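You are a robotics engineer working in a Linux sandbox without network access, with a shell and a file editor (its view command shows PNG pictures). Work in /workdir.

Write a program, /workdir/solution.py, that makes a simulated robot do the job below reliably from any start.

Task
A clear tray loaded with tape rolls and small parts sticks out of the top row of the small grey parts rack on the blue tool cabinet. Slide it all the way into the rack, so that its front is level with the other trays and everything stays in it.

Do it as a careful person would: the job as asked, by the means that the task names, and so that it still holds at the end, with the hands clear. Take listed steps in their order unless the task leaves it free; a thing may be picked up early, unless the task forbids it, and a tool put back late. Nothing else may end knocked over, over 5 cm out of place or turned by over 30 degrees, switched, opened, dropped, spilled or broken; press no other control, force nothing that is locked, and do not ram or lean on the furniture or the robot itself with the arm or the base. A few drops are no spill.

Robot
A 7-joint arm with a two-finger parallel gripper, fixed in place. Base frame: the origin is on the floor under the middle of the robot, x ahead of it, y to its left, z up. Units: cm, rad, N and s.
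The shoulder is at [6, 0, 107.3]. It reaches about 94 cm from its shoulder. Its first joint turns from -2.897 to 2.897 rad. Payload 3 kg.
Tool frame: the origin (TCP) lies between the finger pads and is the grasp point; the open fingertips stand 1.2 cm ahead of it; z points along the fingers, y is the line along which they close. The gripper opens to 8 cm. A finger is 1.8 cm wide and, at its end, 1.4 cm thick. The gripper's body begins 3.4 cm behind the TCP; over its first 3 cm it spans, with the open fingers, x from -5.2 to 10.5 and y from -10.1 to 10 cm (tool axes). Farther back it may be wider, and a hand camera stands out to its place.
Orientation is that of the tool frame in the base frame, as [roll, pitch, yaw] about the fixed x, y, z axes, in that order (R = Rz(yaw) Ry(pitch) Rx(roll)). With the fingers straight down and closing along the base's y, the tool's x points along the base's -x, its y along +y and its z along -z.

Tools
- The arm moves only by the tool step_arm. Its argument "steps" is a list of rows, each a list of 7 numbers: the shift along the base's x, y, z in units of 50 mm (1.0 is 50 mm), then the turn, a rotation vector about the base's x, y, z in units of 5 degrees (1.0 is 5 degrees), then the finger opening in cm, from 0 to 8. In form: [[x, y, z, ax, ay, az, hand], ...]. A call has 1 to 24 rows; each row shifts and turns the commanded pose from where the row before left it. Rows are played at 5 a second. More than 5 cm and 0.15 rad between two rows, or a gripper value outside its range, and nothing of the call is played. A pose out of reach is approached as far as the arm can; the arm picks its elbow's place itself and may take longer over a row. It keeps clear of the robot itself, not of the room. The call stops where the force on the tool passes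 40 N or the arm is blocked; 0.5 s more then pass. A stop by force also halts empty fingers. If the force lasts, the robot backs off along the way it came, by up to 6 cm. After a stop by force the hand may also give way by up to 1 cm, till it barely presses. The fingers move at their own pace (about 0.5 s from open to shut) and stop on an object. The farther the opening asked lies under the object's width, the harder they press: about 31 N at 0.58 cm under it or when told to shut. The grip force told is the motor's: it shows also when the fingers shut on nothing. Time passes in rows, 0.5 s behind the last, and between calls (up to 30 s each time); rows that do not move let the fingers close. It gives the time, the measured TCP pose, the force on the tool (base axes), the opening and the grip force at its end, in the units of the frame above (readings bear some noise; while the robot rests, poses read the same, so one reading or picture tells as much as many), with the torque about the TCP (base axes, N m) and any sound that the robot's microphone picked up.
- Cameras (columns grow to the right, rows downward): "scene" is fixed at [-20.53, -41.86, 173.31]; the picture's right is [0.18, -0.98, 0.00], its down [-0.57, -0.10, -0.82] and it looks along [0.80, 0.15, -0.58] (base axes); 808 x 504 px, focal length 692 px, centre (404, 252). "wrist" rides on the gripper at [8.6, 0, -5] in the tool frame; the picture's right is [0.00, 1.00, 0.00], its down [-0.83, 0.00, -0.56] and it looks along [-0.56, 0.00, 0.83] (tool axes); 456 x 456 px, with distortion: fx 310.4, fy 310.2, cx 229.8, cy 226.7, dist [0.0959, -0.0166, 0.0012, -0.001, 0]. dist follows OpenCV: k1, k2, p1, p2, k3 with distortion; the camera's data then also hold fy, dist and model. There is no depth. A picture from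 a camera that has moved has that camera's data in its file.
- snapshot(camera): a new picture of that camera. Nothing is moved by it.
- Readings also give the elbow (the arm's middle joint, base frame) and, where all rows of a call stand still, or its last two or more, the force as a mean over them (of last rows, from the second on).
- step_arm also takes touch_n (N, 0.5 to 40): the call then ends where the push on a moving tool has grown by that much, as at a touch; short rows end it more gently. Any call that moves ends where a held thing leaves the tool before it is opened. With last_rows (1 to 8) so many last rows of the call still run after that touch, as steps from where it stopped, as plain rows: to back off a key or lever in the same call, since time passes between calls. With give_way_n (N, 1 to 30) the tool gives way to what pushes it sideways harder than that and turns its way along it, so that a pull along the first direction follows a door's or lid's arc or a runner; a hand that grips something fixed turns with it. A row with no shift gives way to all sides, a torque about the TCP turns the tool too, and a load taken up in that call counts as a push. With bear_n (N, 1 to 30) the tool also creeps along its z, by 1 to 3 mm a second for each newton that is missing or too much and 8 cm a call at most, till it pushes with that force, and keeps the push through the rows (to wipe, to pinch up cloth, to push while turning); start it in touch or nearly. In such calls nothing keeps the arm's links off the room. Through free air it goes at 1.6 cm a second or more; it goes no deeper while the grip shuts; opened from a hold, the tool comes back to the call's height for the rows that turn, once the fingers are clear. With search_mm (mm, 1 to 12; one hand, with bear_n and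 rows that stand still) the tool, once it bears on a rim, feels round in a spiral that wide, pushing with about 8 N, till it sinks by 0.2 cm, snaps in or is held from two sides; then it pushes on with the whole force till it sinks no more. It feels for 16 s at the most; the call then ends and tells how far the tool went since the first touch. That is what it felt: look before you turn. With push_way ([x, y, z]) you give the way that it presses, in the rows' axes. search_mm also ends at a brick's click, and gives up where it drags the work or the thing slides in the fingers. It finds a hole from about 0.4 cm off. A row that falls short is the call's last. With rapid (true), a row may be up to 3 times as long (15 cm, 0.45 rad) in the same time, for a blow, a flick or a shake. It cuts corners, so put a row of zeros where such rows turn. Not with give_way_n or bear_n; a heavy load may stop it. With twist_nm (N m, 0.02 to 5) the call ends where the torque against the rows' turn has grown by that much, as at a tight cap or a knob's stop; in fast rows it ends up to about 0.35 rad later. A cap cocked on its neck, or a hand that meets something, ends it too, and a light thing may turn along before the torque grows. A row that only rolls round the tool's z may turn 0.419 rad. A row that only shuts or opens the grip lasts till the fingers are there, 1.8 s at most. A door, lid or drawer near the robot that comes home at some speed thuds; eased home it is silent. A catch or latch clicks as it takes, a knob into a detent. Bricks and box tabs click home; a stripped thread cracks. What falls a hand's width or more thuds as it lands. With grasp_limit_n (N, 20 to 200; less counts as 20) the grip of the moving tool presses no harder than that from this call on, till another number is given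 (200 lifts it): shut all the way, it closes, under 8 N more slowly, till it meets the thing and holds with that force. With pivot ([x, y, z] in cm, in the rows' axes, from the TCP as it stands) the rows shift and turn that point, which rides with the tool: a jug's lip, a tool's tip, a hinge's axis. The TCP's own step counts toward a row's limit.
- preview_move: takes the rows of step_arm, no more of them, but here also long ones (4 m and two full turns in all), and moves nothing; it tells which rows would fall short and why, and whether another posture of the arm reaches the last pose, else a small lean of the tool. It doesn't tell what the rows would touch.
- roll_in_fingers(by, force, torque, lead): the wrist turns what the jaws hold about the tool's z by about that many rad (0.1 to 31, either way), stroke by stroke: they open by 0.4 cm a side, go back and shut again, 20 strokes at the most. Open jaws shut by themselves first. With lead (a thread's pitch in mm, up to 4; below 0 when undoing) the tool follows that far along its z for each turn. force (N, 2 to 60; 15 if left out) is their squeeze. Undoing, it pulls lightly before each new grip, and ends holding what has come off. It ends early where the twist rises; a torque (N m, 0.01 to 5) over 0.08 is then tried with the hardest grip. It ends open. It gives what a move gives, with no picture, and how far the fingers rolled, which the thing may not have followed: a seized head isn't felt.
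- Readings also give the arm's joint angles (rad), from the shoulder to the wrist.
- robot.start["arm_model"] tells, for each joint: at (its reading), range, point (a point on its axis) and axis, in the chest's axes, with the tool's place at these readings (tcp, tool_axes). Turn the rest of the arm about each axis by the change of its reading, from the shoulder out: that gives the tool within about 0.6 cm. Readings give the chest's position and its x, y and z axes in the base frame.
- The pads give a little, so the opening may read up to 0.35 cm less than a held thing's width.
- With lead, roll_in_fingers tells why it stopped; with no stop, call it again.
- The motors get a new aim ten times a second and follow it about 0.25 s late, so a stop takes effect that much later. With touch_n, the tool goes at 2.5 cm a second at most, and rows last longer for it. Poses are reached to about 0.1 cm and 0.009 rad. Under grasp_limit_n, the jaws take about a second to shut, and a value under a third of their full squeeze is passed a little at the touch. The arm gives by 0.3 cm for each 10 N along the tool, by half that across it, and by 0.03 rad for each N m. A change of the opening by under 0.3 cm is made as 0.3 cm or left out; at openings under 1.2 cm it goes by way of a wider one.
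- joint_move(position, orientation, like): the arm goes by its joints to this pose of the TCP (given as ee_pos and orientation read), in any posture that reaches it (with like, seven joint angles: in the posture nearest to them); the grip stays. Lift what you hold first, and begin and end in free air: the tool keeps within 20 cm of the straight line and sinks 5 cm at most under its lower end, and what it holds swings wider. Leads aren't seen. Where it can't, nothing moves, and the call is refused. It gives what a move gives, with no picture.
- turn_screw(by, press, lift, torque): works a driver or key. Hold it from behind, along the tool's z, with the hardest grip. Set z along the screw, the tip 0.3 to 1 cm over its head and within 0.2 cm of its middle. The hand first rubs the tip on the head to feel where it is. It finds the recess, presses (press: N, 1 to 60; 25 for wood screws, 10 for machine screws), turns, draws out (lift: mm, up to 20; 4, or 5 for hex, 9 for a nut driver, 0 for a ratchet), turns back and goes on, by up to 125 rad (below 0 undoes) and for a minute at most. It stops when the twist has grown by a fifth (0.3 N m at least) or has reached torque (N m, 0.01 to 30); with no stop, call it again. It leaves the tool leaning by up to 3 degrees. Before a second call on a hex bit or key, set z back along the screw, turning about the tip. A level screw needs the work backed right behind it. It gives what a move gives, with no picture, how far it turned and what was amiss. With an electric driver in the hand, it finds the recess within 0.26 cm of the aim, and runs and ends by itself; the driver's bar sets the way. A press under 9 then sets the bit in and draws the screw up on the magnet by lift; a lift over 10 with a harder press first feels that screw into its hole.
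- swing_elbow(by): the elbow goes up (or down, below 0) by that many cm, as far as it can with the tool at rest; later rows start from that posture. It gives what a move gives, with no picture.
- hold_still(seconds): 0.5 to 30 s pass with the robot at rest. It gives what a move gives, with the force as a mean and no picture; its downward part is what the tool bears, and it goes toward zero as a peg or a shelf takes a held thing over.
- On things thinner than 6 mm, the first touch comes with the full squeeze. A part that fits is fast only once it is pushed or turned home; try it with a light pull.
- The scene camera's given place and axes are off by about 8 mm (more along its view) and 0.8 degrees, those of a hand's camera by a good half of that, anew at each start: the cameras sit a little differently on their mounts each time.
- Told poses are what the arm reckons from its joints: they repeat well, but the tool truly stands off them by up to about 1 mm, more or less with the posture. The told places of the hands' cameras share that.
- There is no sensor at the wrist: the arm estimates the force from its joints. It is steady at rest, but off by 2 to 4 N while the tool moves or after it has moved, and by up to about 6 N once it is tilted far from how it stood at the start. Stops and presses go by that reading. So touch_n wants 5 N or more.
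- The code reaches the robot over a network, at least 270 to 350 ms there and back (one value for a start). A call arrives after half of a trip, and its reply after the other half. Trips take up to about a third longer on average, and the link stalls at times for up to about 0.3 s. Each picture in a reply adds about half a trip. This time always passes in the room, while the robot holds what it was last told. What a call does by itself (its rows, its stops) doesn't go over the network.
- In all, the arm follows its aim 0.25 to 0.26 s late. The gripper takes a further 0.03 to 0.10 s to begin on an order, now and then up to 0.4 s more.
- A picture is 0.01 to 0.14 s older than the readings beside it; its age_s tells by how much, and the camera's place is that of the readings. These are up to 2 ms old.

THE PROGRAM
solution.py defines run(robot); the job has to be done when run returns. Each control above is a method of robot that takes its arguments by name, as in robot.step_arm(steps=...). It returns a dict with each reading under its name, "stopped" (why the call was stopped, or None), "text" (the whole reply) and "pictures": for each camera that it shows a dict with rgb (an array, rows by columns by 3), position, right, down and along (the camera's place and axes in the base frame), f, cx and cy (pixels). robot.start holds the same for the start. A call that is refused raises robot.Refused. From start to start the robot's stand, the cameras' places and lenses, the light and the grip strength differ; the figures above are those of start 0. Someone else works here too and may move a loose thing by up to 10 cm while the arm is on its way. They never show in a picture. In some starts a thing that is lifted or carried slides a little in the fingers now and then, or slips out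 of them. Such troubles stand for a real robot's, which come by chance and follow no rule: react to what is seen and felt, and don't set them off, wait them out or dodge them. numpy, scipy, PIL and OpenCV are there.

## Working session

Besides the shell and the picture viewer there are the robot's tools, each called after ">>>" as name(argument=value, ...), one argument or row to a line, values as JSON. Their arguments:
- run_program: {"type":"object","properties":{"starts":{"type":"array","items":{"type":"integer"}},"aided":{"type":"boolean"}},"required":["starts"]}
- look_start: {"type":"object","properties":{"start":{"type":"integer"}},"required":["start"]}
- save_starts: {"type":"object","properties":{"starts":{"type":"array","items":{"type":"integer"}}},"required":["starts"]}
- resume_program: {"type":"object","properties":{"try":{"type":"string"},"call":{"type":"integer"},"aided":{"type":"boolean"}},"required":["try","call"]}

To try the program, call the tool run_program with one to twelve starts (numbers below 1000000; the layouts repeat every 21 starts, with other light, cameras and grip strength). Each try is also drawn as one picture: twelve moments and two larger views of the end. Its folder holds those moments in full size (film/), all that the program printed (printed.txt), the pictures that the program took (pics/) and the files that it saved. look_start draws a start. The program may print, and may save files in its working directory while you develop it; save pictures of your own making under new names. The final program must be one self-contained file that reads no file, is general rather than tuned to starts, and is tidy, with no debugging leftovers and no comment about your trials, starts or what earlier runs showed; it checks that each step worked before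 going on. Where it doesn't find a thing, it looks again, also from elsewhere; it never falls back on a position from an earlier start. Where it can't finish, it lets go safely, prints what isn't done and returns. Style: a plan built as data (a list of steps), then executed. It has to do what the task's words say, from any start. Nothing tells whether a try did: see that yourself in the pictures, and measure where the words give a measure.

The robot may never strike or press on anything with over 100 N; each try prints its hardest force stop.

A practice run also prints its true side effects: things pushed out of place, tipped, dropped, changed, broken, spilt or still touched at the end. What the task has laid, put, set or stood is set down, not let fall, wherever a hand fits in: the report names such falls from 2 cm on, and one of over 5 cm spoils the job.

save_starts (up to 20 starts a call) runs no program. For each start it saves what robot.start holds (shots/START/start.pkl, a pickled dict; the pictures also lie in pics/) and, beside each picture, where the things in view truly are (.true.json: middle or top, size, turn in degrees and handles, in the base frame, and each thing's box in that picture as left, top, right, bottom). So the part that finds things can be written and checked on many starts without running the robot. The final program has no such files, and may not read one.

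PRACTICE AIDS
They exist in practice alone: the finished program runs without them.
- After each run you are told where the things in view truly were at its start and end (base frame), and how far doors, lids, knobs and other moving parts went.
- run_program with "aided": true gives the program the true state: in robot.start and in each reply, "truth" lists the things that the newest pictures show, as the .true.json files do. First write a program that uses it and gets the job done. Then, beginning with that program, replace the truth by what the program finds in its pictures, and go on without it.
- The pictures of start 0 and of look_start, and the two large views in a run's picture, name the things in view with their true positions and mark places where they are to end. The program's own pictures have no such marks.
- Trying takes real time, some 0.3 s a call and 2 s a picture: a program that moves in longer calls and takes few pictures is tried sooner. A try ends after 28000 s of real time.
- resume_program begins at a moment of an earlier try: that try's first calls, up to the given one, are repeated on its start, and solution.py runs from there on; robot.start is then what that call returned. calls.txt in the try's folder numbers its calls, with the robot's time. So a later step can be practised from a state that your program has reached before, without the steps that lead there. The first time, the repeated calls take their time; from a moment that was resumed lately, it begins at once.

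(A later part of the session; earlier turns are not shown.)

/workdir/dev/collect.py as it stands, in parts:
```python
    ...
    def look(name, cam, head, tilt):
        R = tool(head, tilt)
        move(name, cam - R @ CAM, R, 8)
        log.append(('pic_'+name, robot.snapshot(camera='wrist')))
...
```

```bash
cd /workdir; cat > solution.py <<'E'
"""Slide the tray that sticks out of the parts rack all the way in.

The red tape roll in the scene picture tells where to look. Pairs of wrist
pictures then place the trays' labels in space: those of the shut trays give
the rack's front, and the one standing out of the top row is the tray to push.
The shut fingertips ease it home, and a last pair of pictures checks that it
is level with the others and still loaded.
"""
from dataclasses import dataclass
from itertools import combinations

import cv2
import numpy as np
from scipy.optimize import minimize
from scipy.spatial.transform import Rotation

UP = np.array([0.0, 0.0, 1.0])
SHOULDER = np.array([6.0, 0.0, 107.3])
CAMERA_IN_TOOL = np.array([8.6, 0.0, -5.0])

# The things (cm).
ROLL_DIAMETER = 5.7
LETTERING_WIDTH = (1.5, 8.0)
LETTERING_HEIGHT = (0.4, 2.0)
TRAY_WIDTH = 12.9
TRAY_DEPTH = 16.0


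def level(heading):
    """The horizontal unit vector with this heading."""
    return np.array([np.cos(heading), np.sin(heading), 0.0])


def heading_of(vector):
    return float(np.arctan2(vector[1], vector[0]))


class View:
    """A picture with its camera's geometry."""

    def __init__(self, picture):
        self.rgb = np.asarray(picture["rgb"])
        self.grey = cv2.cvtColor(self.rgb, cv2.COLOR_RGB2GRAY).astype(np.float32)
        self.position = np.asarray(picture["position"], float)
        self.axes = np.array([picture[k] for k in ("right", "down", "along")], float)
        self.focal = np.array([picture["f"], picture.get("fy", picture["f"])], float)
        self.centre = np.array([picture["cx"], picture["cy"]], float)
        self.dist = np.asarray(picture.get("dist", np.zeros(5)), float)

    def rays(self, pixels):
        """Directions through the pixels, of unit depth along the view."""
        flat = ((np.asarray(pixels, float) - self.centre) / self.focal).reshape(-1, 1, 2)
        flat = cv2.undistortPoints(flat, np.eye(3), self.dist).reshape(-1, 2)
        return np.column_stack([flat, np.ones(len(flat))]) @ self.axes

    def project(self, points):
        local = (points - self.position) @ self.axes.T
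        depth = np.maximum(local[..., 2], 1e-3)
        x, y = (np.clip(local[..., i] / depth, -1.5, 1.5) for i in (0, 1))
        k1, k2, p1, p2, k3 = self.dist
        r2 = x * x + y * y
        radial = 1 + r2 * (k1 + r2 * (k2 + r2 * k3))
        u = x * radial + 2 * p1 * x * y + p2 * (r2 + 2 * x * x)
        v = y * radial + p1 * (r2 + 2 * y * y) + 2 * p2 * x * y
        return np.stack([u, v], axis=-1) * self.focal + self.centre


def lettering(view):
    """Pixel lists of the lines of dark lettering: dense runs of upright strokes."""
    grey = cv2.GaussianBlur(view.grey, (0, 0), 0.5)
    paper = cv2.morphologyEx(grey, cv2.MORPH_CLOSE, np.ones((1, 13), np.uint8))
    strokes = ((paper - grey > 0.3 * paper) & (paper - grey > 14)).astype(np.uint8)
    lines = cv2.morphologyEx(strokes, cv2.MORPH_CLOSE, np.ones((1, 9), np.uint8))
    lines = cv2.morphologyEx(lines, cv2.MORPH_OPEN, np.ones((2, 11), np.uint8))
    count, index = cv2.connectedComponents(lines)
    found = []
    for i in range(1, count):
        pixels = np.argwhere(index == i)[:, ::-1]
        if len(pixels) < 50:
            continue
        thick, long = np.sqrt(12 * np.linalg.eigvalsh(np.cov(pixels.T)))
        if 3 <= thick <= 30 and 2 * thick <= long <= 14 * thick:
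            found.append(pixels)
    return found


def on_plane(view, rays, middle_ray, depths, heading):
    """Where the rays meet upright planes through points at these depths on the middle ray."""
    normal = level(heading)
    scale = np.reshape(depths, (-1, 1)) * (middle_ray @ normal) / np.maximum(rays @ normal, 0.05)
    return view.position + scale[..., None] * rays


def place_label(pixels, first, second, heading):
    """The middle of a line of lettering in space, by matching it in a second view, or None."""
    mask = np.zeros(first.grey.shape, np.uint8)
    mask[pixels[:, 1], pixels[:, 0]] = 1
    patch = np.argwhere(cv2.dilate(mask, np.ones((5, 5), np.uint8)))[:, ::-1]
    patch = patch[::1 + len(patch) // 700]
    sample = cv2.GaussianBlur(first.grey, (0, 0), 0.8)[patch[:, 1], patch[:, 0]]
    sample = (sample - sample.mean()) / (sample.std() + 1e-6)
    other = cv2.GaussianBlur(second.grey, (0, 0), 0.8)
    rays, middle_ray = first.rays(patch), first.rays(pixels.mean(axis=0))[0]

    def likeness(depths, turn, lift=0.0):
        there = second.project(on_plane(first, rays, middle_ray, depths, heading + turn)) + [0, lift]
        seen = cv2.remap(other, there.astype(np.float32), None, cv2.INTER_LINEAR)
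        return (seen * sample).mean(axis=1) / (seen.std(axis=1) + 1.0)

    depths = 1 / np.linspace(1 / 75, 1 / 10, 220)
    turns = np.radians(np.arange(-36, 37, 12))
    scores = np.array([likeness(depths, turn) for turn in turns])
    t, d = np.unravel_index(scores.argmax(), scores.shape)
    guess = np.array([depths[d], turns[t], 0.0])
    best = minimize(lambda p: -likeness(*p)[0], guess, method="Nelder-Mead",
                    options={"initial_simplex": np.vstack([guess, guess + np.diag([0.2, 0.08, 0.4])]),
                             "xatol": 0.005, "fatol": 1e-4})
    depth, turn, lift = best.x
    if -best.fun < 0.8 or abs(lift) > 2.5:
        return None
    points = on_plane(first, first.rays(pixels), middle_ray, depth, heading + turn)[0]
    width = np.sqrt(12) * (points @ np.cross(UP, level(heading + turn))).std()
    height = np.sqrt(12) * points[:, 2].std()
    if DEBUG is not None: DEBUG.append((points.mean(axis=0), width, height, -best.fun, np.degrees(heading+turn), lift, pixels))
    if not (LETTERING_WIDTH[0] < width < LETTERING_WIDTH[1]
            and LETTERING_HEIGHT[0] < height < LETTERING_HEIGHT[1]):
        return None
    return points.mean(axis=0)
DEBUG=None
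E
cat > dev/t1.py <<'E'
import sys; sys.path.insert(0,'.')
import pickle, numpy as np, cv2, time, solution as S
np.set_printoptions(precision=2,suppress=True,linewidth=200)
rows=[]
for s in map(int,sys.argv[1:]):
    L=dict(pickle.load(open(f'runs/004_start{s}/log.pkl','rb')))
    t=[t for t in L['start']['truth'] if t['name'].startswith('top right')][0]
    a=np.array(t['axis']);a/=np.linalg.norm(a); l=np.cross(S.UP,-a); h0=np.array(t['handles'][0])-12*a
    row=[]
    for n in ('far','near','mid','end'):
        A,B=[S.View(L[f'pic_{n}_{k}']['pictures']['wrist']) for k in 'ab']
        S.DEBUG=[]; t0=time.time()
        im=A.rgb[:,:,::-1].copy()
        for px in S.lettering(A):
            p=S.place_label(px,A,B,S.heading_of(A.axes[2]))
            m=np.zeros(im.shape[:2],np.uint8); m[px[:,1],px[:,0]]=1
            cv2.drawContours(im,cv2.findContours(m,0,1)[0],-1,(0,255,0) if p is not None else (0,0,255),1)
        print(s,n,'%.1fs'%(time.time()-t0))
        for p,w,h,sc,hd,lift,px in S.DEBUG: print('   ',np.array([(p-h0)@a,(p-h0)@l,p[2]]),np.array([w,h,sc,hd,lift]))
        row.append(im[::-1,::-1])
    rows.append(np.hstack(row))
cv2.imwrite('dev/a.png',np.vstack(rows))
E
python3 dev/t1.py 2 5 10
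```

```text
2 far 0.6s
    [ 19.42 -19.59  97.78] [ 2.76  1.7   0.87 37.54  0.36]
    [ -0.77  26.46 104.21] [ 4.09  1.12  0.92 48.26  0.1 ]
    [ -0.91  13.54 113.92] [ 4.35  0.91  0.88 45.49  0.29]
    [ 11.04   1.25 123.5 ] [ 4.11  0.56  0.93 44.55  0.06]
    [ -0.88  13.2  123.27] [ 4.13  0.52  0.88 41.09  0.07]
    [ -0.81  25.98 123.5 ] [ 3.4   1.02  0.95 47.45  0.14]
2 near 0.9s
    [ -0.86  25.52 104.01] [ 2.14  1.08  0.93 46.14  0.13]
    [ -0.97  13.44 104.06] [ 5.11  1.12  0.86 44.05  0.18]
    [ -0.98  13.62 113.82] [ 4.67  1.15  0.94 44.81  0.05]
    [ 10.94   0.47 123.55] [ 5.21  0.75  0.92 45.4  -0.01]
    [ -0.99  13.44 123.61] [ 4.74  1.16  0.93 45.32 -0.07]
2 mid 1.0s
    [ -0.82  13.34 104.2 ] [ 5.11  1.05  0.92 44.98  0.3 ]
    [ -0.92   0.62 104.11] [ 5.11  0.49  0.93 46.72  0.51]
    [ -0.83  13.38 113.96] [ 4.84  1.16  0.86 45.11  0.02]
    [ -1.01   0.69 113.88] [ 4.8   0.78  0.87 46.   -0.03]
    [  0.16   0.46 123.58] [ 5.31  0.74  0.96 45.81 -0.05]
    [ -0.87  13.36 123.63] [ 4.79  1.09  0.96 45.79 -0.14]
2 end 1.0s
    [ -0.82  13.48 104.2 ] [ 4.99  1.08  0.94 45.37  0.48]
    [ -0.91   0.62 104.09] [ 4.99  0.47  0.93 45.3   0.46]
    [ -0.83  13.3  113.95] [ 4.81  1.13  0.91 44.65  0.37]
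    [ -0.93   0.61 113.9 ] [ 4.64  0.73  0.86 45.5   0.35]
    [ -0.85  13.12 123.68] [ 4.67  1.09  0.97 45.67  0.27]
    [ -0.84  15.27 123.22] [ 1.29  0.3   0.97 45.4   0.3 ]
    [ -0.93   0.48 123.56] [ 5.14  0.7   0.96 45.62  0.27]
5 far 0.7s
    [ 19.84 -20.5   98.44] [  3.06   1.43   0.83 -64.1    0.59]
    [ -0.41  12.52 104.56] [  4.65   0.87   0.87 -45.86   0.15]
    [ -0.35  12.56 114.25] [  4.69   0.99   0.89 -46.47   0.19]
    [ 11.66  -0.1  123.89] [  4.99   0.72   0.95 -45.03   0.35]
    [ -0.33  12.59 123.87] [  4.69   1.07   0.95 -45.33   0.26]
5 near 1.1s
    [ -0.75  25.16 104.25] [  3.22   1.18   0.91 -45.13   0.17]
    [ -0.71  12.54 104.24] [  5.1    1.09   0.9  -45.44   0.21]
    [ -0.66  -0.38 104.35] [  5.04   0.68   0.89 -45.14   0.01]
    [ -0.63  12.74 114.03] [  4.57   1.14   0.95 -45.34   0.21]
    [ -0.63  23.71 113.93] [  1.74   0.78   0.86 -45.56   0.25]
    [ 11.5   -0.34 123.72] [  5.15   0.81   0.93 -45.2    0.45]
    [ -0.57  12.56 123.73] [  4.91   1.16   0.96 -45.4    0.34]
5 mid 1.2s
    [ -0.64  12.43 104.29] [  5.23   1.1    0.93 -45.2    0.12]
    [ -0.56  -0.33 104.4 ] [  5.03   0.6    0.93 -45.51   0.3 ]
    [ -0.57  12.49 114.04] [  4.94   1.16   0.91 -45.85   0.2 ]
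    [ -0.52  -0.3  114.05] [  5.05   0.8    0.88 -45.19   0.41]
    [  0.01  -0.39 123.76] [  5.19   0.78   0.96 -45.46   0.49]
    [ -0.53  12.56 123.71] [  4.89   1.14   0.97 -44.97   0.42]
5 end 1.2s
    [ -0.68  12.46 104.23] [  5.22   1.1    0.93 -45.38   0.39]
    [ -0.61  -0.36 104.28] [  5.01   0.72   0.91 -44.81   0.67]
    [ -0.6   12.65 113.97] [  4.93   1.15   0.95 -45.38   0.62]
    [ -0.58  -0.41 114.01] [  5.11   0.82   0.86 -44.47   0.5 ]
    [ 14.14   2.99 125.1 ] [  0.65   0.22   0.82 -87.61   0.27]
    [ -0.53  12.56 123.7 ] [  4.94   1.14   0.97 -44.89   0.75]
    [ -0.48  -0.39 123.74] [  5.2    0.78   0.96 -45.01   0.79]
10 far 0.5s
    [  0.7   12.92 105.18] [ 4.94  0.9   0.88 90.98  0.52]
    [  0.66  12.95 114.81] [ 4.71  1.05  0.85 89.05  0.37]
    [ 12.33   0.15 124.33] [ 5.11  0.73  0.91 91.06  0.46]
    [  0.62  13.16 124.44] [ 5.47  1.13  0.93 90.55  0.29]
10 near 0.6s
    [  0.63  24.82 104.74] [ 2.14  1.33  0.88 91.05  0.23]
    [  0.45  12.81 104.6 ] [ 5.13  1.12  0.91 90.68  0.41]
    [  0.31   0.05 104.59] [ 5.05  0.66  0.91 91.2   0.33]
    [  0.42  12.92 114.38] [ 4.83  1.14  0.93 90.87  0.35]
    [ 12.25  -0.21 124.06] [ 5.32  0.8   0.94 90.67  0.3 ]
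    [  0.38  12.88 124.06] [ 4.87  1.1   0.95 90.57  0.23]
10 mid 0.7s
    [  0.44  12.9  104.6 ] [ 5.05  1.06  0.93 90.5   0.12]
    [  0.37   0.02 104.62] [ 4.97  0.58  0.87 90.54  0.28]
    [  0.42  12.84 114.39] [ 4.69  1.14  0.93 89.85  0.02]
    [  0.29  -0.11 114.33] [ 5.11  0.79  0.92 91.14  0.07]
    [  2.63  -0.12 124.07] [ 5.21  0.76  0.95 90.62 -0.08]
    [  0.38  12.83 124.1 ] [ 4.97  1.14  0.96 90.32 -0.19]
10 end 0.8s
    [  0.46  12.81 104.63] [ 5.18  1.06  0.94 90.51  0.53]
    [  0.35   0.1  104.57] [ 5.13  0.62  0.9  91.03  0.77]
    [  0.43  12.84 114.41] [ 4.75  1.15  0.92 90.33  0.37]
    [  0.27  -0.12 114.35] [ 5.13  0.79  0.9  91.02  0.21]
    [  0.25  -0.21 124.06] [ 5.28  0.79  0.95 90.59  0.08]
    [  0.4   12.53 124.15] [ 4.6   1.07  0.97 90.45  0.11]
    [  0.43  14.67 123.68] [ 1.28  0.35  0.97 90.73  0.13]
```

View /workdir/dev/a.png

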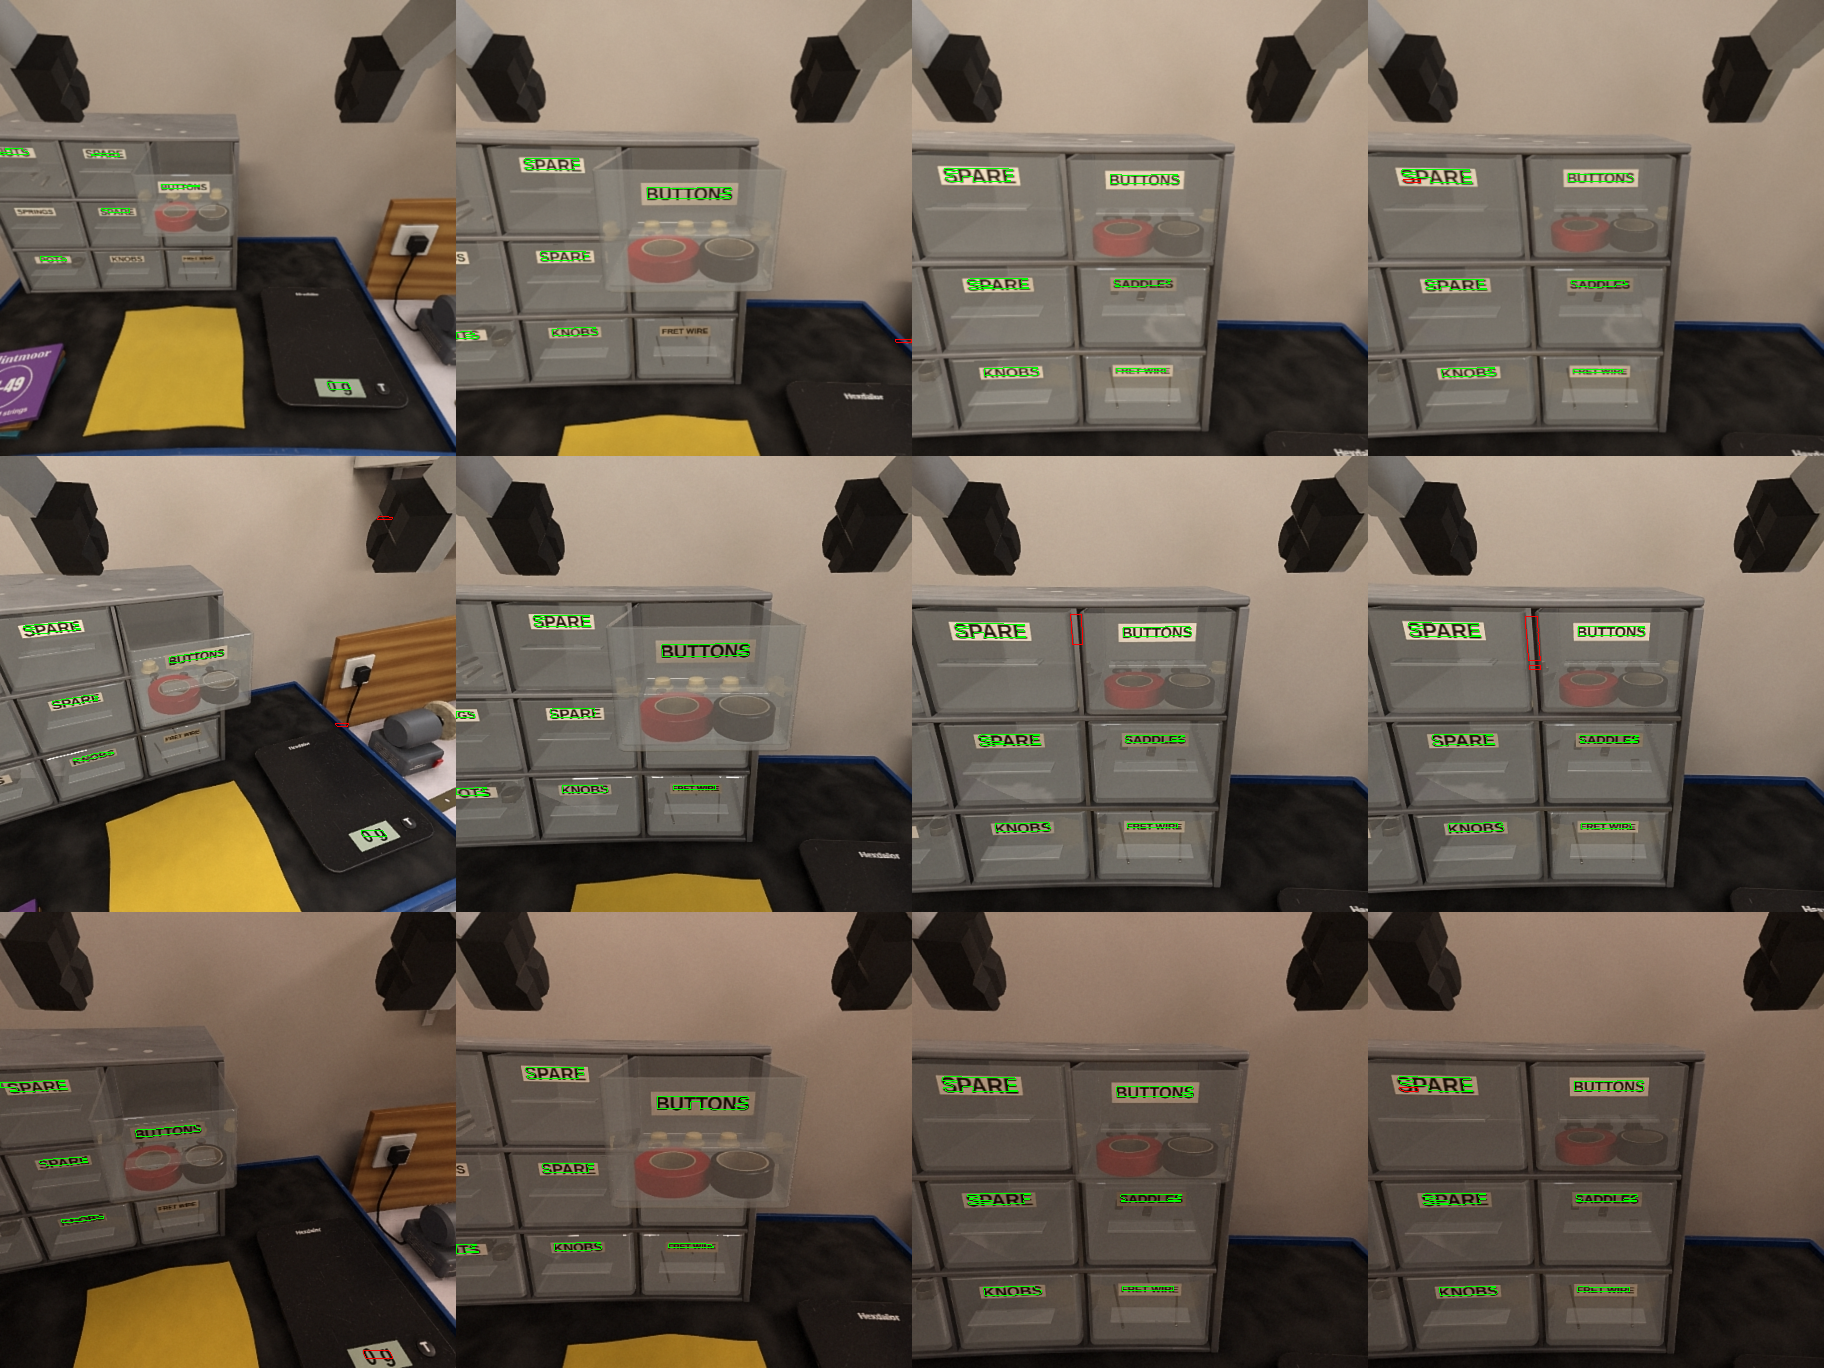

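```bash
cd /workdir; cat > solution.py <<'E'
"""Slide the tray that sticks out of the parts rack all the way in.

The red tape roll in the scene picture tells where to look. Pairs of wrist
pictures then place the trays' labels in space: those of the shut trays give
the rack's front, and the one standing out of the top row is the tray to push.
The shut fingertips ease it home, and a last pair of pictures checks that it
is level with the others and still loaded.

Lengths are in cm, angles in rad, forces in N, all in the base frame.
"""
from dataclasses import dataclass
from itertools import combinations

import cv2
import numpy as np
from scipy.optimize import minimize
from scipy.spatial.transform import Rotation

# The robot.
UP = np.array([0.0, 0.0, 1.0])
SHOULDER = np.array([6.0, 0.0, 107.3])
CAMERA_IN_TOOL = np.array([8.6, 0.0, -5.0])
OPEN, SHUT = 8.0, 0.0
MAX_ROWS = 24
ROW_SHIFT, ROW_TURN = 2.0, 0.07

# The things.
ROLL_DIAMETER = 5.7
LETTERING_WIDTH = (1.5, 8.0)
LETTERING_HEIGHT = (0.35, 2.0)
TRAY_WIDTH, TRAY_HEIGHT, TRAY_DEPTH = 12.9, 9.7, 16.0

# Looking.
SEARCH_TILT, SURVEY_TILT = np.radians(24), np.radians(36)
BASELINE = 8.0
LEVEL_WITHIN = 0.3

# Pushing.
PUSH_TILT = np.radians(45)
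TIP_AHEAD = 1.2      # of the TCP, along the push
STANDOFF = 3.5
LAST_STRETCH = 2.0   # crept, on either side of where the tray is expected to be home
SLIDE_ROW, CREEP_ROW = 0.4, 0.12
PUSH_FORCES = (8.0, 13.0, 18.0)


class Unfinished(Exception):
    """A step didn't work."""


def level(heading):
    """The horizontal unit vector with this heading."""
    return np.array([np.cos(heading), np.sin(heading), 0.0])


def left_of(heading):
    return level(heading + np.pi / 2)


def heading_of(vector):
    return float(np.arctan2(vector[1], vector[0]))


def radius_of(point):
    """Horizontal distance from the shoulder."""
    return float(np.linalg.norm((point - SHOULDER)[:2]))


def round_shoulder(heading, radius, height):
    return np.append((SHOULDER + radius * level(heading))[:2], height)


# ---------------------------------------------------------------- seeing

class View:
    """A picture with its camera's geometry."""

    def __init__(self, picture):
        self.rgb = np.asarray(picture["rgb"])
        self.grey = cv2.cvtColor(self.rgb, cv2.COLOR_RGB2GRAY).astype(np.float32)
        self.position = np.asarray(picture["position"], float)
        self.axes = np.array([picture[k] for k in ("right", "down", "along")], float)
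        self.focal = np.array([picture["f"], picture.get("fy", picture["f"])], float)
        self.centre = np.array([picture["cx"], picture["cy"]], float)
        self.dist = np.asarray(picture.get("dist", np.zeros(5)), float)

    def rays(self, pixels):
        """Directions through the pixels, of unit depth along the view."""
        flat = ((np.asarray(pixels, float) - self.centre) / self.focal).reshape(-1, 1, 2)
        flat = cv2.undistortPoints(flat, np.eye(3), self.dist).reshape(-1, 2)
        return np.column_stack([flat, np.ones(len(flat))]) @ self.axes

    def project(self, points):
        local = (points - self.position) @ self.axes.T
        depth = np.maximum(local[..., 2], 1e-3)
        x, y = (np.clip(local[..., i] / depth, -1.5, 1.5) for i in (0, 1))
        k1, k2, p1, p2, k3 = self.dist
        r2 = x * x + y * y
        radial = 1 + r2 * (k1 + r2 * (k2 + r2 * k3))
        u = x * radial + 2 * p1 * x * y + p2 * (r2 + 2 * x * x)
        v = y * radial + p1 * (r2 + 2 * y * y) + 2 * p2 * x * y
        return np.stack([u, v], axis=-1) * self.focal + self.centre


def pixels_of(mask):
    return np.argwhere(mask)[:, ::-1]


def blobs(mask):
    count, index = cv2.connectedComponents(mask.astype(np.uint8))
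    return [pixels_of(index == i) for i in range(1, count)]


def box(rows, columns):
    return np.ones((rows, columns), np.uint8)


def balanced_hsv(view):
    """Hue (degrees), saturation and value, with the light's colour taken out."""
    rgb = cv2.GaussianBlur(view.rgb.astype(np.float32), (0, 0), 1.0) + 1
    cast = np.median((rgb / rgb.mean(axis=2, keepdims=True))[view.grey > 30], axis=0)
    return cv2.split(cv2.cvtColor(rgb / cast.astype(np.float32) / 255, cv2.COLOR_RGB2HSV))


def red_mask(hue, saturation, value):
    return ((hue > 335) | (hue < 12)) & (saturation > 0.25) & (value > 0.12)


def roll_guesses(view):
    """Rough places of red rolls within reach, by their size in the picture, likeliest first."""
    hue, saturation, value = balanced_hsv(view)
    red = red_mask(hue, saturation, value).astype(np.uint8)
    red = cv2.morphologyEx(red, cv2.MORPH_OPEN, box(2, 2))
    scored = []
    for pixels in blobs(cv2.morphologyEx(red, cv2.MORPH_CLOSE, box(15, 15))):
        if len(pixels) < 120:
            continue
        middle, radius = cv2.minEnclosingCircle(pixels.astype(np.float32))
        ray = view.rays(middle)[0]
        place = view.position + ray * view.focal[0] * ROLL_DIAMETER / (2 * radius)
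        if not (30 < radius_of(place) < 90 and abs(place[2] - SHOULDER[2]) < 35):
            continue
        rows, columns = np.indices(red.shape)
        away = np.hypot(columns - middle[0], rows - middle[1]) / radius
        ring = red[(away > 0.55) & (away < 0.95)].mean()
        hole = 1 - red[away < 0.35].mean()
        grey_around = (saturation[(away > 1.2) & (away < 2.5)] < 0.25).mean()
        scored.append((ring * (0.3 + hole) * grey_around, place))
    return [place for _, place in sorted(scored, key=lambda entry: -entry[0])]


def lettering(view):
    """Pixel lists of the lines of dark lettering: dense runs of upright strokes."""
    grey = cv2.GaussianBlur(view.grey, (0, 0), 0.5)
    paper = cv2.morphologyEx(grey, cv2.MORPH_CLOSE, box(1, 13))
    text = np.zeros(grey.shape, bool)
    for contrast, gap, least in ((0.18, 7, (3, 15)), (0.3, 9, (2, 13)), (0.4, 15, (4, 25))):
        strokes = (paper - grey > np.maximum(contrast * paper, 10)).astype(np.uint8)
        lines = cv2.morphologyEx(strokes, cv2.MORPH_CLOSE, box(1, gap))
        for pixels in blobs(cv2.morphologyEx(lines, cv2.MORPH_OPEN, box(*least))):
            spread, ways = np.linalg.eigh(np.cov(pixels.T))
            thick, long = np.sqrt(12 * np.abs(spread))
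            lying = abs(ways[0, 1]) > 0.8
            if len(pixels) >= 50 and lying and 3 <= thick <= 30 and 2 * thick <= long <= 14 * thick:
                text[pixels[:, 1], pixels[:, 0]] = True
    return blobs(text)


def on_planes(view, rays, middle_ray, depths, heading):
    """Where the rays meet upright planes through the points at these depths on the middle ray."""
    normal = level(heading)
    scale = np.reshape(depths, (-1, 1)) * (middle_ray @ normal) / np.maximum(rays @ normal, 0.05)
    return view.position + scale[..., None] * rays


def place_label(pixels, first, second):
    """Middle and width of a line of lettering, by matching it in a second view, or None."""
    mask = np.zeros(first.grey.shape, np.uint8)
    mask[pixels[:, 1], pixels[:, 0]] = 1
    patch = pixels_of(cv2.dilate(mask, box(5, 5)))
    patch = patch[::1 + len(patch) // 700]
    sample = cv2.GaussianBlur(first.grey, (0, 0), 0.8)[patch[:, 1], patch[:, 0]]
    sample = (sample - sample.mean()) / (sample.std() + 1e-6)
    other = cv2.GaussianBlur(second.grey, (0, 0), 0.8)
    rays, middle_ray = first.rays(patch), first.rays(pixels.mean(axis=0))[0]

    def likeness(depths, heading, lift=0.0):
        there = second.project(on_planes(first, rays, middle_ray, depths, heading)) + [0, lift]
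        seen = cv2.remap(other, there.astype(np.float32), None, cv2.INTER_LINEAR)
        return (seen * sample).mean(axis=1) / (seen.std(axis=1) + 0.5)

    depths = 1 / np.linspace(1 / 75, 1 / 10, 220)
    headings = heading_of(first.axes[2]) + np.radians(np.arange(-36, 37, 12))
    scores = np.array([likeness(depths, heading) for heading in headings])
    h, d = np.unravel_index(scores.argmax(), scores.shape)
    guess = np.array([depths[d], headings[h], 0.0])
    simplex = np.vstack([guess, guess + np.diag([0.2, 0.08, 0.4])])
    best = minimize(lambda p: -likeness(*p)[0], guess, method="Nelder-Mead",
                    options={"initial_simplex": simplex, "xatol": 0.005, "fatol": 1e-4})
    depth, heading, lift = best.x
    points = on_planes(first, first.rays(pixels), middle_ray, depth, heading)[0]
    width = np.sqrt(12) * (points @ left_of(heading)).std()
    height = np.sqrt(12) * points[:, 2].std()
    if (-best.fun > 0.8 and abs(lift) < 2.5
            and LETTERING_WIDTH[0] < width < LETTERING_WIDTH[1]
            and LETTERING_HEIGHT[0] < height < LETTERING_HEIGHT[1]):
        return points.mean(axis=0), width
    return None


def labels_in(pair):
    """Middles of the labels that a pair of views shows, each from its fullest sighting."""
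    sightings = [place_label(pixels, first, second)
                 for first, second in (pair, pair[::-1]) for pixels in lettering(first)]
    labels = []
    for middle, _ in sorted(filter(None, sightings), key=lambda sighting: -sighting[1]):
        if all(np.linalg.norm(middle - known) > 4 for known in labels):
            labels.append(middle)
    return np.reshape(labels, (-1, 3))


def rack_front(labels):
    """The upright plane that holds most labels: its heading inward and those labels, or None."""
    best = None
    for a, b in combinations(labels, 2):
        if np.linalg.norm((b - a)[:2]) < TRAY_WIDTH / 2:
            continue
        inward = level(heading_of(b - a) + np.pi / 2)
        off = np.abs((labels - a) @ inward)
        score = np.maximum(1 - (off / 0.9) ** 2, 0).sum()
        if best is None or score > best[0]:
            best = score, labels[off < 0.7]
    if best is None or len(best[1]) < 3:
        return None
    members = best[1]
    middle = members.mean(axis=0)
    normal = np.linalg.svd((members - middle)[:, :2])[2][1]
    return heading_of(normal * np.sign(normal @ (middle - SHOULDER)[:2])), members


@dataclass
class Tray:
    label: np.ndarray   # the middle of its label
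    heading: float      # the way into the rack
    out: float          # how far its front stands before the other fronts

    @property
    def inward(self):
        return level(self.heading)


def measure_tray(label, labels):
    """The tray with this label, against the plane of the other labels, or None."""
    front = rack_front(labels[np.linalg.norm(labels - label, axis=1) > 1])
    if front is None:
        return None
    heading, members = front
    frame = np.array([level(heading), left_of(heading), UP])
    depth, across, height = ((members - label) @ frame.T).T
    columns = across / TRAY_WIDTH
    in_top_row = height.max() < TRAY_HEIGHT / 4 and height.max() > -1.25 * TRAY_HEIGHT
    in_column = np.median(np.abs(columns - columns.round())) < 0.2 and np.abs(columns).max() < 2.4
    if not (in_top_row and in_column):
        return None
    # The plane may lean a little, as the camera does on its mount.
    terms = np.column_stack([np.ones(len(depth)), across, height])
    out = np.linalg.solve(terms.T @ terms + np.diag([0, 10, 10]), terms.T @ depth)[0]
    return Tray(label, heading, float(out)) if -1 < out < TRAY_DEPTH else None


def top_row(pair):
    labels = labels_in(pair)
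    return list(filter(None, (measure_tray(label, labels) for label in labels)))


def holds_roll(view, tray):
    """Whether the red roll shows through the tray, under its label."""
    hue, saturation, value = balanced_hsv(view)
    corners = np.array([tray.label + deep * tray.inward + side * left_of(tray.heading) - low * UP
                        for deep in (0, 0.8 * TRAY_DEPTH) for side in (-TRAY_WIDTH / 2, TRAY_WIDTH / 2)
                        for low in (0.3 * TRAY_HEIGHT, 0.75 * TRAY_HEIGHT)])
    window = np.zeros(hue.shape, np.uint8)
    cv2.fillConvexPoly(window, cv2.convexHull(view.project(corners).astype(np.int32)), 1)
    return np.count_nonzero(red_mask(hue, saturation, value) & (window > 0)) > 80


def loaded_tray(pair):
    """The top-row tray that stands out farthest or, if none does, the one with the roll."""
    trays = top_row(pair)
    open_trays = [tray for tray in trays if tray.out > 1.0]
    loaded = [tray for tray in trays if any(holds_roll(view, tray) for view in pair)]
    return max(open_trays or loaded, key=lambda tray: tray.out, default=None)
E
cat > dev/t2.py <<'E'
import sys; sys.path.insert(0,'.')
import pickle, numpy as np, cv2, time, json, solution as S
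np.set_printoptions(precision=1,suppress=True,linewidth=200)
for s in range(20):
    d=pickle.load(open(f'shots/{s}/start.pkl','rb'))
    T=[t for t in json.load(open(f'shots/{s}/pics/000_scene.true.json'))['things'] if t['name'].startswith('top right')][0]
    a=np.array(T['axis']);a/=np.linalg.norm(a); l=np.cross(S.UP,-a); p=np.array(T['handles'][0])-4.5*a+1.85*l-3.6*S.UP
    print(s,[g-p for g in S.roll_guesses(S.View(d['pictures']['scene']))],'  W',[g-p for g in S.roll_guesses(S.View(d['pictures']['wrist']))])
E
python3 dev/t2.py
cat > dev/t3.py <<'E'
import sys; sys.path.insert(0,'.')
import pickle, numpy as np, cv2, time, solution as S
np.set_printoptions(precision=2,suppress=True,linewidth=200)
blur,gain,noise=map(float,sys.argv[1:4])
rng=np.random.default_rng(0)
def deg(p):
    p=dict(p); im=p['rgb'].astype(np.float32)
    if blur: im=cv2.GaussianBlur(im,(0,0),blur)
    p['rgb']=np.clip(im*gain+rng.normal(0,1,im.shape)*noise,0,255).astype(np.uint8); return p
for s in (0,2,5,7,10,12,13,16,17,20):
    L=dict(pickle.load(open(f'runs/004_start{s}/log.pkl','rb')))
    t=[t for t in L['start']['truth'] if t['name'].startswith('top right')][0]
    a=np.array(t['axis']);a/=np.linalg.norm(a); l=np.cross(S.UP,-a); h0=np.array(t['handles'][0])-12*a
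    for n in ('far','near','mid','end'):
        pair=[S.View(deg(L[f'pic_{n}_{k}']['pictures']['wrist'])) for k in 'ab']
        now=[t['now'] for t in L[f'pic_{n}_a']['truth'] if t['name'].startswith('top right')]
        now=now[0] if now else np.nan
        t0=time.time(); lab=S.labels_in(pair); t0=time.time()-t0
        S_l=S.labels_in; S.labels_in=lambda p: lab
        T=S.loaded_tray(pair); S.labels_in=S_l
        if T is None: print(s,n,len(lab),'NONE'); continue
        p=T.label
        print(s,n,len(lab),'%.1fs'%t0,'label err',np.array([(p-h0)@a-now,(p-h0)@l,p[2]]),'head %.1f'%np.degrees(T.heading-S.heading_of(-a)),'out %.2f true %.2f err %.2f'%(T.out,now,T.out-now),[S.holds_roll(v,T) for v in pair])
E
python3 dev/t3.py 0 1 0
```

```text
0 [array([ 13.5,   0.4, -13.5])]   W []
1 [array([-10.1,  22.9, -22.2]), array([-4.7,  7. , -7.7])]   W [array([-2.4, -0.7,  4. ]), array([15.8,  3.2, 11.7])]
2 [array([ 0.7, -0.1,  2.3])]   W [array([-2.4,  0.4,  1.4]), array([  9.9, -30.8,   3.3])]
3 [array([-0.9,  0.1,  1.6])]   W []
4 [array([-30.1,  32.2, -30.5]), array([-33.4,  29.6, -35.6])]   W [array([-4.6, -0.2,  4.9]), array([33.2,  6.6, -2.3])]
5 [array([3. , 1.9, 5.8])]   W [array([10.1, -4.5, -8.2])]
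6 [array([-2.6, -2.4,  3.6])]   W [array([-1.2,  2.6,  4.1])]
7 [array([-10.5,   9.6, -10.7])]   W [array([-6.3, -0.1,  5.2]), array([35.7,  9. , -1.3])]
8 [array([ 8.1,  5.9, 22.8])]   W [array([13.3,  0.2, -9. ])]
9 [array([2.9, 2.6, 9.7])]   W [array([10.5, -2.4, -7.7])]
10 [array([-3.8, -1.3,  5.4])]   W [array([ 36.4, -16.8,  18. ]), array([ 46.6, -26. ,  19.6])]
11 [array([-6. , -2. , 11.2])]   W [array([-1.1,  1. ,  3.4])]
12 [array([12.4,  7.9, 18.7])]   W [array([-0.9, -0.7,  0.9])]
13 [array([-2.3,  2.7, -1.5])]   W [array([-7.6,  0.2,  7. ])]
14 [array([-7.4, -3.2, 10.8])]   W [array([ 10.2, -18.2, -29.6])]
15 [array([-0.6, -2.5,  4.2])]   W [array([ 33.3, -10.4,  12.1])]
16 [array([-7.4, -1.5,  8.8])]   W []
17 [array([11.1,  7.1, 24.2])]   W [array([-1.1, -0. ,  1. ])]
18 [array([ 8.4,  6. , 18.1])]   W [array([ 7.1, -2.4, -7.1])]
19 [array([-4.5, -3. , 12.4])]   W [array([1.2, 2.4, 2. ])]
0 far 8 2.5s label err [ -0.79   0.28 123.36] head -1.0 out 11.84 true 12.00 err -0.16 [np.True_, np.True_]
0 near 7 2.4s label err [ -0.83  -0.26 123.34] head -0.8 out 11.94 true 12.00 err -0.06 [np.True_, np.True_]
0 mid 6 2.4s label err [ -0.96  -0.31 123.32] head -0.6 out 0.48 true 0.44 err 0.04 [np.True_, np.True_]
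0 end 6 2.6s label err [ -0.87  -0.28 123.29] head -0.7 out 0.06 true -0.00 err 0.06 [np.True_, np.True_]
2 far 8 1.5s label err [ -0.96   0.53 123.41] head 0.4 out 12.00 true 12.00 err 0.00 [np.True_, np.True_]
2 near 6 2.4s label err [ -1.06   0.42 123.53] head 0.5 out 12.05 true 12.00 err 0.05 [np.True_, np.True_]
2 mid 6 2.6s label err [ -1.01   0.37 123.51] head 0.6 out 1.18 true 1.18 err 0.00 [np.True_, np.True_]
2 end 6 2.6s label err [ -0.94   0.42 123.55] head 0.4 out 0.01 true -0.00 err 0.01 [np.True_, np.True_]
5 far 5 NONE
5 near 8 1.9s label err [ -0.5  -0.4 123.7] head -0.3 out 11.94 true 12.00 err -0.06 [np.True_, np.True_]
5 mid 6 1.9s label err [ -0.46  -0.42 123.74] head -0.2 out 0.47 true 0.46 err 0.01 [np.True_, np.True_]
5 end 6 1.8s label err [ -0.48  -0.42 123.71] head 0.0 out 0.05 true -0.00 err 0.05 [np.True_, np.True_]
7 far 1 NONE
7 near 8 1.8s label err [ -0.78  -0.38 123.15] head 0.3 out 12.01 true 12.00 err 0.01 [np.True_, np.True_]
7 mid 6 2.2s label err [ -0.79  -0.37 123.12] head 0.3 out 2.38 true 2.38 err -0.00 [np.True_, np.True_]
7 end 6 1.8s label err [ -0.86  -0.34 123.13] head 0.3 out 0.02 true -0.00 err 0.02 [np.True_, np.True_]
10 far 4 NONE
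10 near 6 2.1s label err [  0.25  -0.27 124.03] head 0.8 out 12.05 true 12.00 err 0.05 [np.True_, np.True_]
10 mid 6 2.5s label err [  0.26  -0.19 124.01] head 0.4 out 2.36 true 2.37 err -0.01 [np.True_, np.True_]
10 end 6 2.3s label err [  0.25  -0.22 124.02] head 0.6 out 0.00 true -0.00 err 0.00 [np.True_, np.True_]
12 far 6 2.0s label err [ -0.32  -0.46 123.62] head -0.9 out 11.90 true 12.00 err -0.10 [np.True_, np.True_]
12 near 7 2.1s label err [ -0.35  -0.65 123.53] head -0.8 out 11.97 true 12.00 err -0.03 [np.True_, np.True_]
12 mid 6 1.9s label err [ -0.35  -0.8  123.53] head -0.8 out 1.11 true 1.10 err 0.01 [np.True_, np.True_]
12 end 6 2.1s label err [ -0.31  -0.72 123.53] head -0.7 out -0.01 true -0.00 err -0.01 [np.True_, np.True_]
13 far 0 NONE
13 near 6 2.1s label err [ -0.26  -0.25 123.96] head -0.2 out 12.04 true 12.00 err 0.04 [np.True_, np.True_]
13 mid 6 1.6s label err [ -0.28  -0.21 123.92] head 0.1 out 2.42 true 2.37 err 0.05 [np.True_, np.True_]
13 end 6 1.4s label err [ -0.25  -0.11 123.95] head -0.2 out 0.01 true -0.00 err 0.01 [np.True_, np.True_]
16 far 7 NONE
16 near 6 2.1s label err [ -0.75   0.2  123.55] head -0.4 out 12.06 true 12.00 err 0.06 [np.True_, np.True_]
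16 mid 6 2.1s label err [ -0.62   0.19 123.64] head -0.5 out 2.45 true 2.45 err 0.00 [np.True_, np.True_]
16 end 7 2.1s label err [ -0.76   0.18 123.61] head 0.1 out 0.01 true -0.00 err 0.01 [np.True_, np.True_]
17 far 4 1.2s label err [ -0.34   0.14 123.79] head -0.8 out 11.96 true 12.00 err -0.04 [np.True_, np.True_]
17 near 5 1.8s label err [ -0.35   0.03 123.69] head -0.7 out 11.96 true 12.00 err -0.04 [np.True_, np.True_]
17 mid 5 1.7s label err [ -0.23   0.2  123.69] head -0.7 out 1.11 true 1.11 err -0.00 [np.True_, np.True_]
17 end 7 2.1s label err [ -0.27   0.03 123.71] head -0.9 out -0.03 true -0.00 err -0.03 [np.True_, np.True_]
20 far 8 1.9s label err [ -0.78  -0.15 123.42] head -0.7 out 12.00 true 12.00 err 0.00 [np.True_, np.True_]
20 near 8 2.2s label err [ -0.66  -0.19 123.49] head -0.4 out 12.02 true 12.00 err 0.02 [np.True_, np.True_]
20 mid 6 2.1s label err [ -0.62  -0.16 123.45] head -0.9 out 1.22 true 1.17 err 0.05 [np.True_, np.True_]
20 end 6 2.1s label err [ -0.65  -0.25 123.39] head -0.9 out 0.03 true -0.00 err 0.03 [np.True_, np.True_]
```

```bash
cd /workdir; python3 - <<'E'
s=open('solution.py').read()
i=s.index("def balanced_hsv"); j=s.index("def lettering(")
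s=s[:i]+'''def redness(view):
    """How red each pixel is, from 0 to 1, with the light's colour taken out."""
    rgb = cv2.GaussianBlur(view.rgb.astype(np.float32), (0, 0), 1.0) + 8
    cast = np.median((rgb / rgb.mean(axis=2, keepdims=True))[view.grey > 30], axis=0)
    red, green, blue = np.moveaxis(rgb / cast, 2, 0)
    excess = (red - np.maximum(green, blue) - 1.5 * np.abs(green - blue)) / red
    return np.clip((excess - 0.05) / 0.2, 0, 1).astype(np.float32)


def roll_template(view, place):
    """The red of a roll that lies flat at this place, as the view would show it."""
    circle = np.array([level(a) for a in np.linspace(0, 2 * np.pi, 24, endpoint=False)])
    top, foot = place + UP * ROLL_HEIGHT / 2, place - UP * ROLL_HEIGHT / 2
    outside = np.vstack([top + circle * ROLL_DIAMETER / 2, foot + circle * ROLL_DIAMETER / 2])
    shapes = [view.project(points) - view.project(place)
              for points in (outside, top + circle * ROLL_CORE / 2)]
    half = int(1.35 * np.abs(shapes[0]).max())
    template = np.zeros((2 * half + 1, 2 * half + 1), np.float32)
    for shape, value in zip(shapes, (1, 0)):
        cv2.fillConvexPoly(template, cv2.convexHull((shape + half).round().astype(np.int32)), value)
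    return template


def roll_sightings(view):
    """Score and rough place of each red ring within reach, placed by its size in the picture."""
    red = redness(view)
    margin = 2 * max(red.shape)
    padded = np.pad(red, margin)
    sightings = []
    for pixels in blobs(cv2.morphologyEx((red > 0.5).astype(np.uint8), cv2.MORPH_CLOSE, box(15, 15))):
        if len(pixels) < 100:
            continue
        ray = view.rays(pixels.mean(axis=0))[0]
        fits = []
        for depth in np.geomspace(18, 130, 60):
            template = roll_template(view, view.position + depth * ray)
            half = len(template) // 2
            low, high = pixels.min(axis=0), pixels.max(axis=0)
            (u0, v0), (u1, v1) = low - half + margin, high + half + 1 + margin
            window = padded[v0:v1, u0:u1]
            overlap = cv2.matchTemplate(window, template, cv2.TM_CCORR)
            total = cv2.matchTemplate(window, np.ones_like(template), cv2.TM_CCORR)
            _, score, _, at = cv2.minMaxLoc(2 * overlap / (total + template.sum()))
            fits.append((score, view.position + depth * view.rays(low + at)[0]))
        score, place = max(fits, key=lambda fit: fit[0])
        if score > 0.45 and 30 < radius_of(place) < 90 and abs(place[2] - SHOULDER[2]) < 30:
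            sightings.append((score, place))
    return sightings


'''+s[j:]
s=s.replace("ROLL_DIAMETER = 5.7\n","ROLL_DIAMETER, ROLL_CORE, ROLL_HEIGHT = 5.7, 3.6, 1.6\n")
s=s.replace('''    hue, saturation, value = balanced_hsv(view)
    corners''','''    corners''').replace("np.zeros(hue.shape, np.uint8)","np.zeros(view.grey.shape, np.uint8)").replace("np.count_nonzero(red_mask(hue, saturation, value) & (window > 0)) > 80","bool((redness(view) * window).sum() > 100)")
open('solution.py','w').write(s)
E
cat > dev/t2.py <<'E'
import sys; sys.path.insert(0,'.')
import pickle, numpy as np, cv2, time, json, solution as S
np.set_printoptions(precision=1,suppress=True,linewidth=200)
ims=[]
for s in range(20):
    d=pickle.load(open(f'shots/{s}/start.pkl','rb'))
    T=[t for t in json.load(open(f'shots/{s}/pics/000_scene.true.json'))['things'] if t['name'].startswith('top right')][0]
    a=np.array(T['axis']);a/=np.linalg.norm(a); l=np.cross(S.UP,-a); p=np.array(T['handles'][0])-4.5*a+1.85*l-3.6*S.UP
    t0=time.time()
    print(s,*[[(round(sc,2),g-p) for sc,g in S.roll_sightings(S.View(d['pictures'][c]))] for c in ('scene','wrist')],'%.1fs'%(time.time()-t0))
    v=S.View(d['pictures']['scene']); u=v.project(p).astype(int); r=np.pad(S.redness(v),80); im=np.pad(v.rgb,((80,80),(80,80),(0,0)))
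    ims.append(np.vstack([im[u[1]:u[1]+160,u[0]:u[0]+160,::-1],np.repeat((r[u[1]:u[1]+160,u[0]:u[0]+160]*255).astype(np.uint8)[...,None],3,2)]))
cv2.imwrite('dev/a.png',np.vstack([np.hstack(ims[:10]),np.hstack(ims[10:])]))
E
python3 dev/t2.py
```

```text
0 [(0.61, array([ 26.4,   0.5, -26.9]))] [] 0.4s
1 [(0.53, array([-1.4,  2.1, -0.8])), (0.54, array([-1.4,  2.1, -0.8]))] [(0.91, array([ 0.7, -0.2, -1.1])), (0.71, array([51. ,  7.2, -2.2]))] 0.7s
2 [(0.73, array([-3.8,  8.6, -7.9]))] [(0.89, array([ 1.3,  0.7, -0.8]))] 0.6s
3 [(0.73, array([ 4.3,  2.6, -4.5]))] [] 0.4s
4 [(0.56, array([-31.5,  33. , -31.8])), (0.6, array([-3.4,  3.8, -2.2]))] [(0.9, array([ 1. , -0.2, -1.7]))] 1.1s
5 [(0.64, array([-20.9, -32.3,  18. ])), (0.93, array([-1.1, -1.6, -2.3]))] [] 1.1s
6 [(0.86, array([ 0.6,  0.8, -2. ]))] [(0.61, array([ 1.1, -0.3, -0.9]))] 0.5s
7 [(0.63, array([-19.4,  14.6, -19.8]))] [(0.86, array([ 0.8, -0.6, -1.1]))] 0.5s
8 [(0.87, array([-2.6,  0.5, -1.8]))] [(0.66, array([ 2.4, -0.1, -1.9]))] 1.2s
9 [(0.92, array([-0.2, -0.8,  0.2]))] [(0.65, array([ 31.4,  -7.3, -26. ]))] 1.0s
10 [(0.65, array([36.6,  4.6, 15.6])), (0.91, array([ 0.3, -1.2,  0.1]))] [] 1.2s
11 [(0.78, array([ 3.8,  1.4, -3. ]))] [(0.6, array([ 0.9, -1. , -1.1]))] 0.4s
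12 [(0.64, array([-19. , -36.3,  11. ])), (0.9, array([ 0.8, -1.1, -0.9]))] [(0.69, array([ 1.5, -0.3, -0.5]))] 1.7s
13 [(0.65, array([-9.4,  6.1, -9.2]))] [(0.88, array([ 0.9, -0.5, -0.1]))] 0.5s
14 [(0.79, array([ 3.4,  0.5, -4.6]))] [] 0.4s
15 [(0.86, array([ 2.8,  0.3, -2.7]))] [] 0.6s
16 [(0.7, array([ 6.2, -0.8, -8.8]))] [] 0.4s
17 [(0.89, array([ 0.3, -1.5, -1.5]))] [(0.75, array([ 5.4, -0.8, -2.7]))] 1.9s
18 [(0.64, array([-22. , -35.3,  18. ])), (0.9, array([-0.4, -0.9, -1.2]))] [] 1.7s
19 [(0.91, array([ 3.5,  1.8, -3.4]))] [] 0.7s
```

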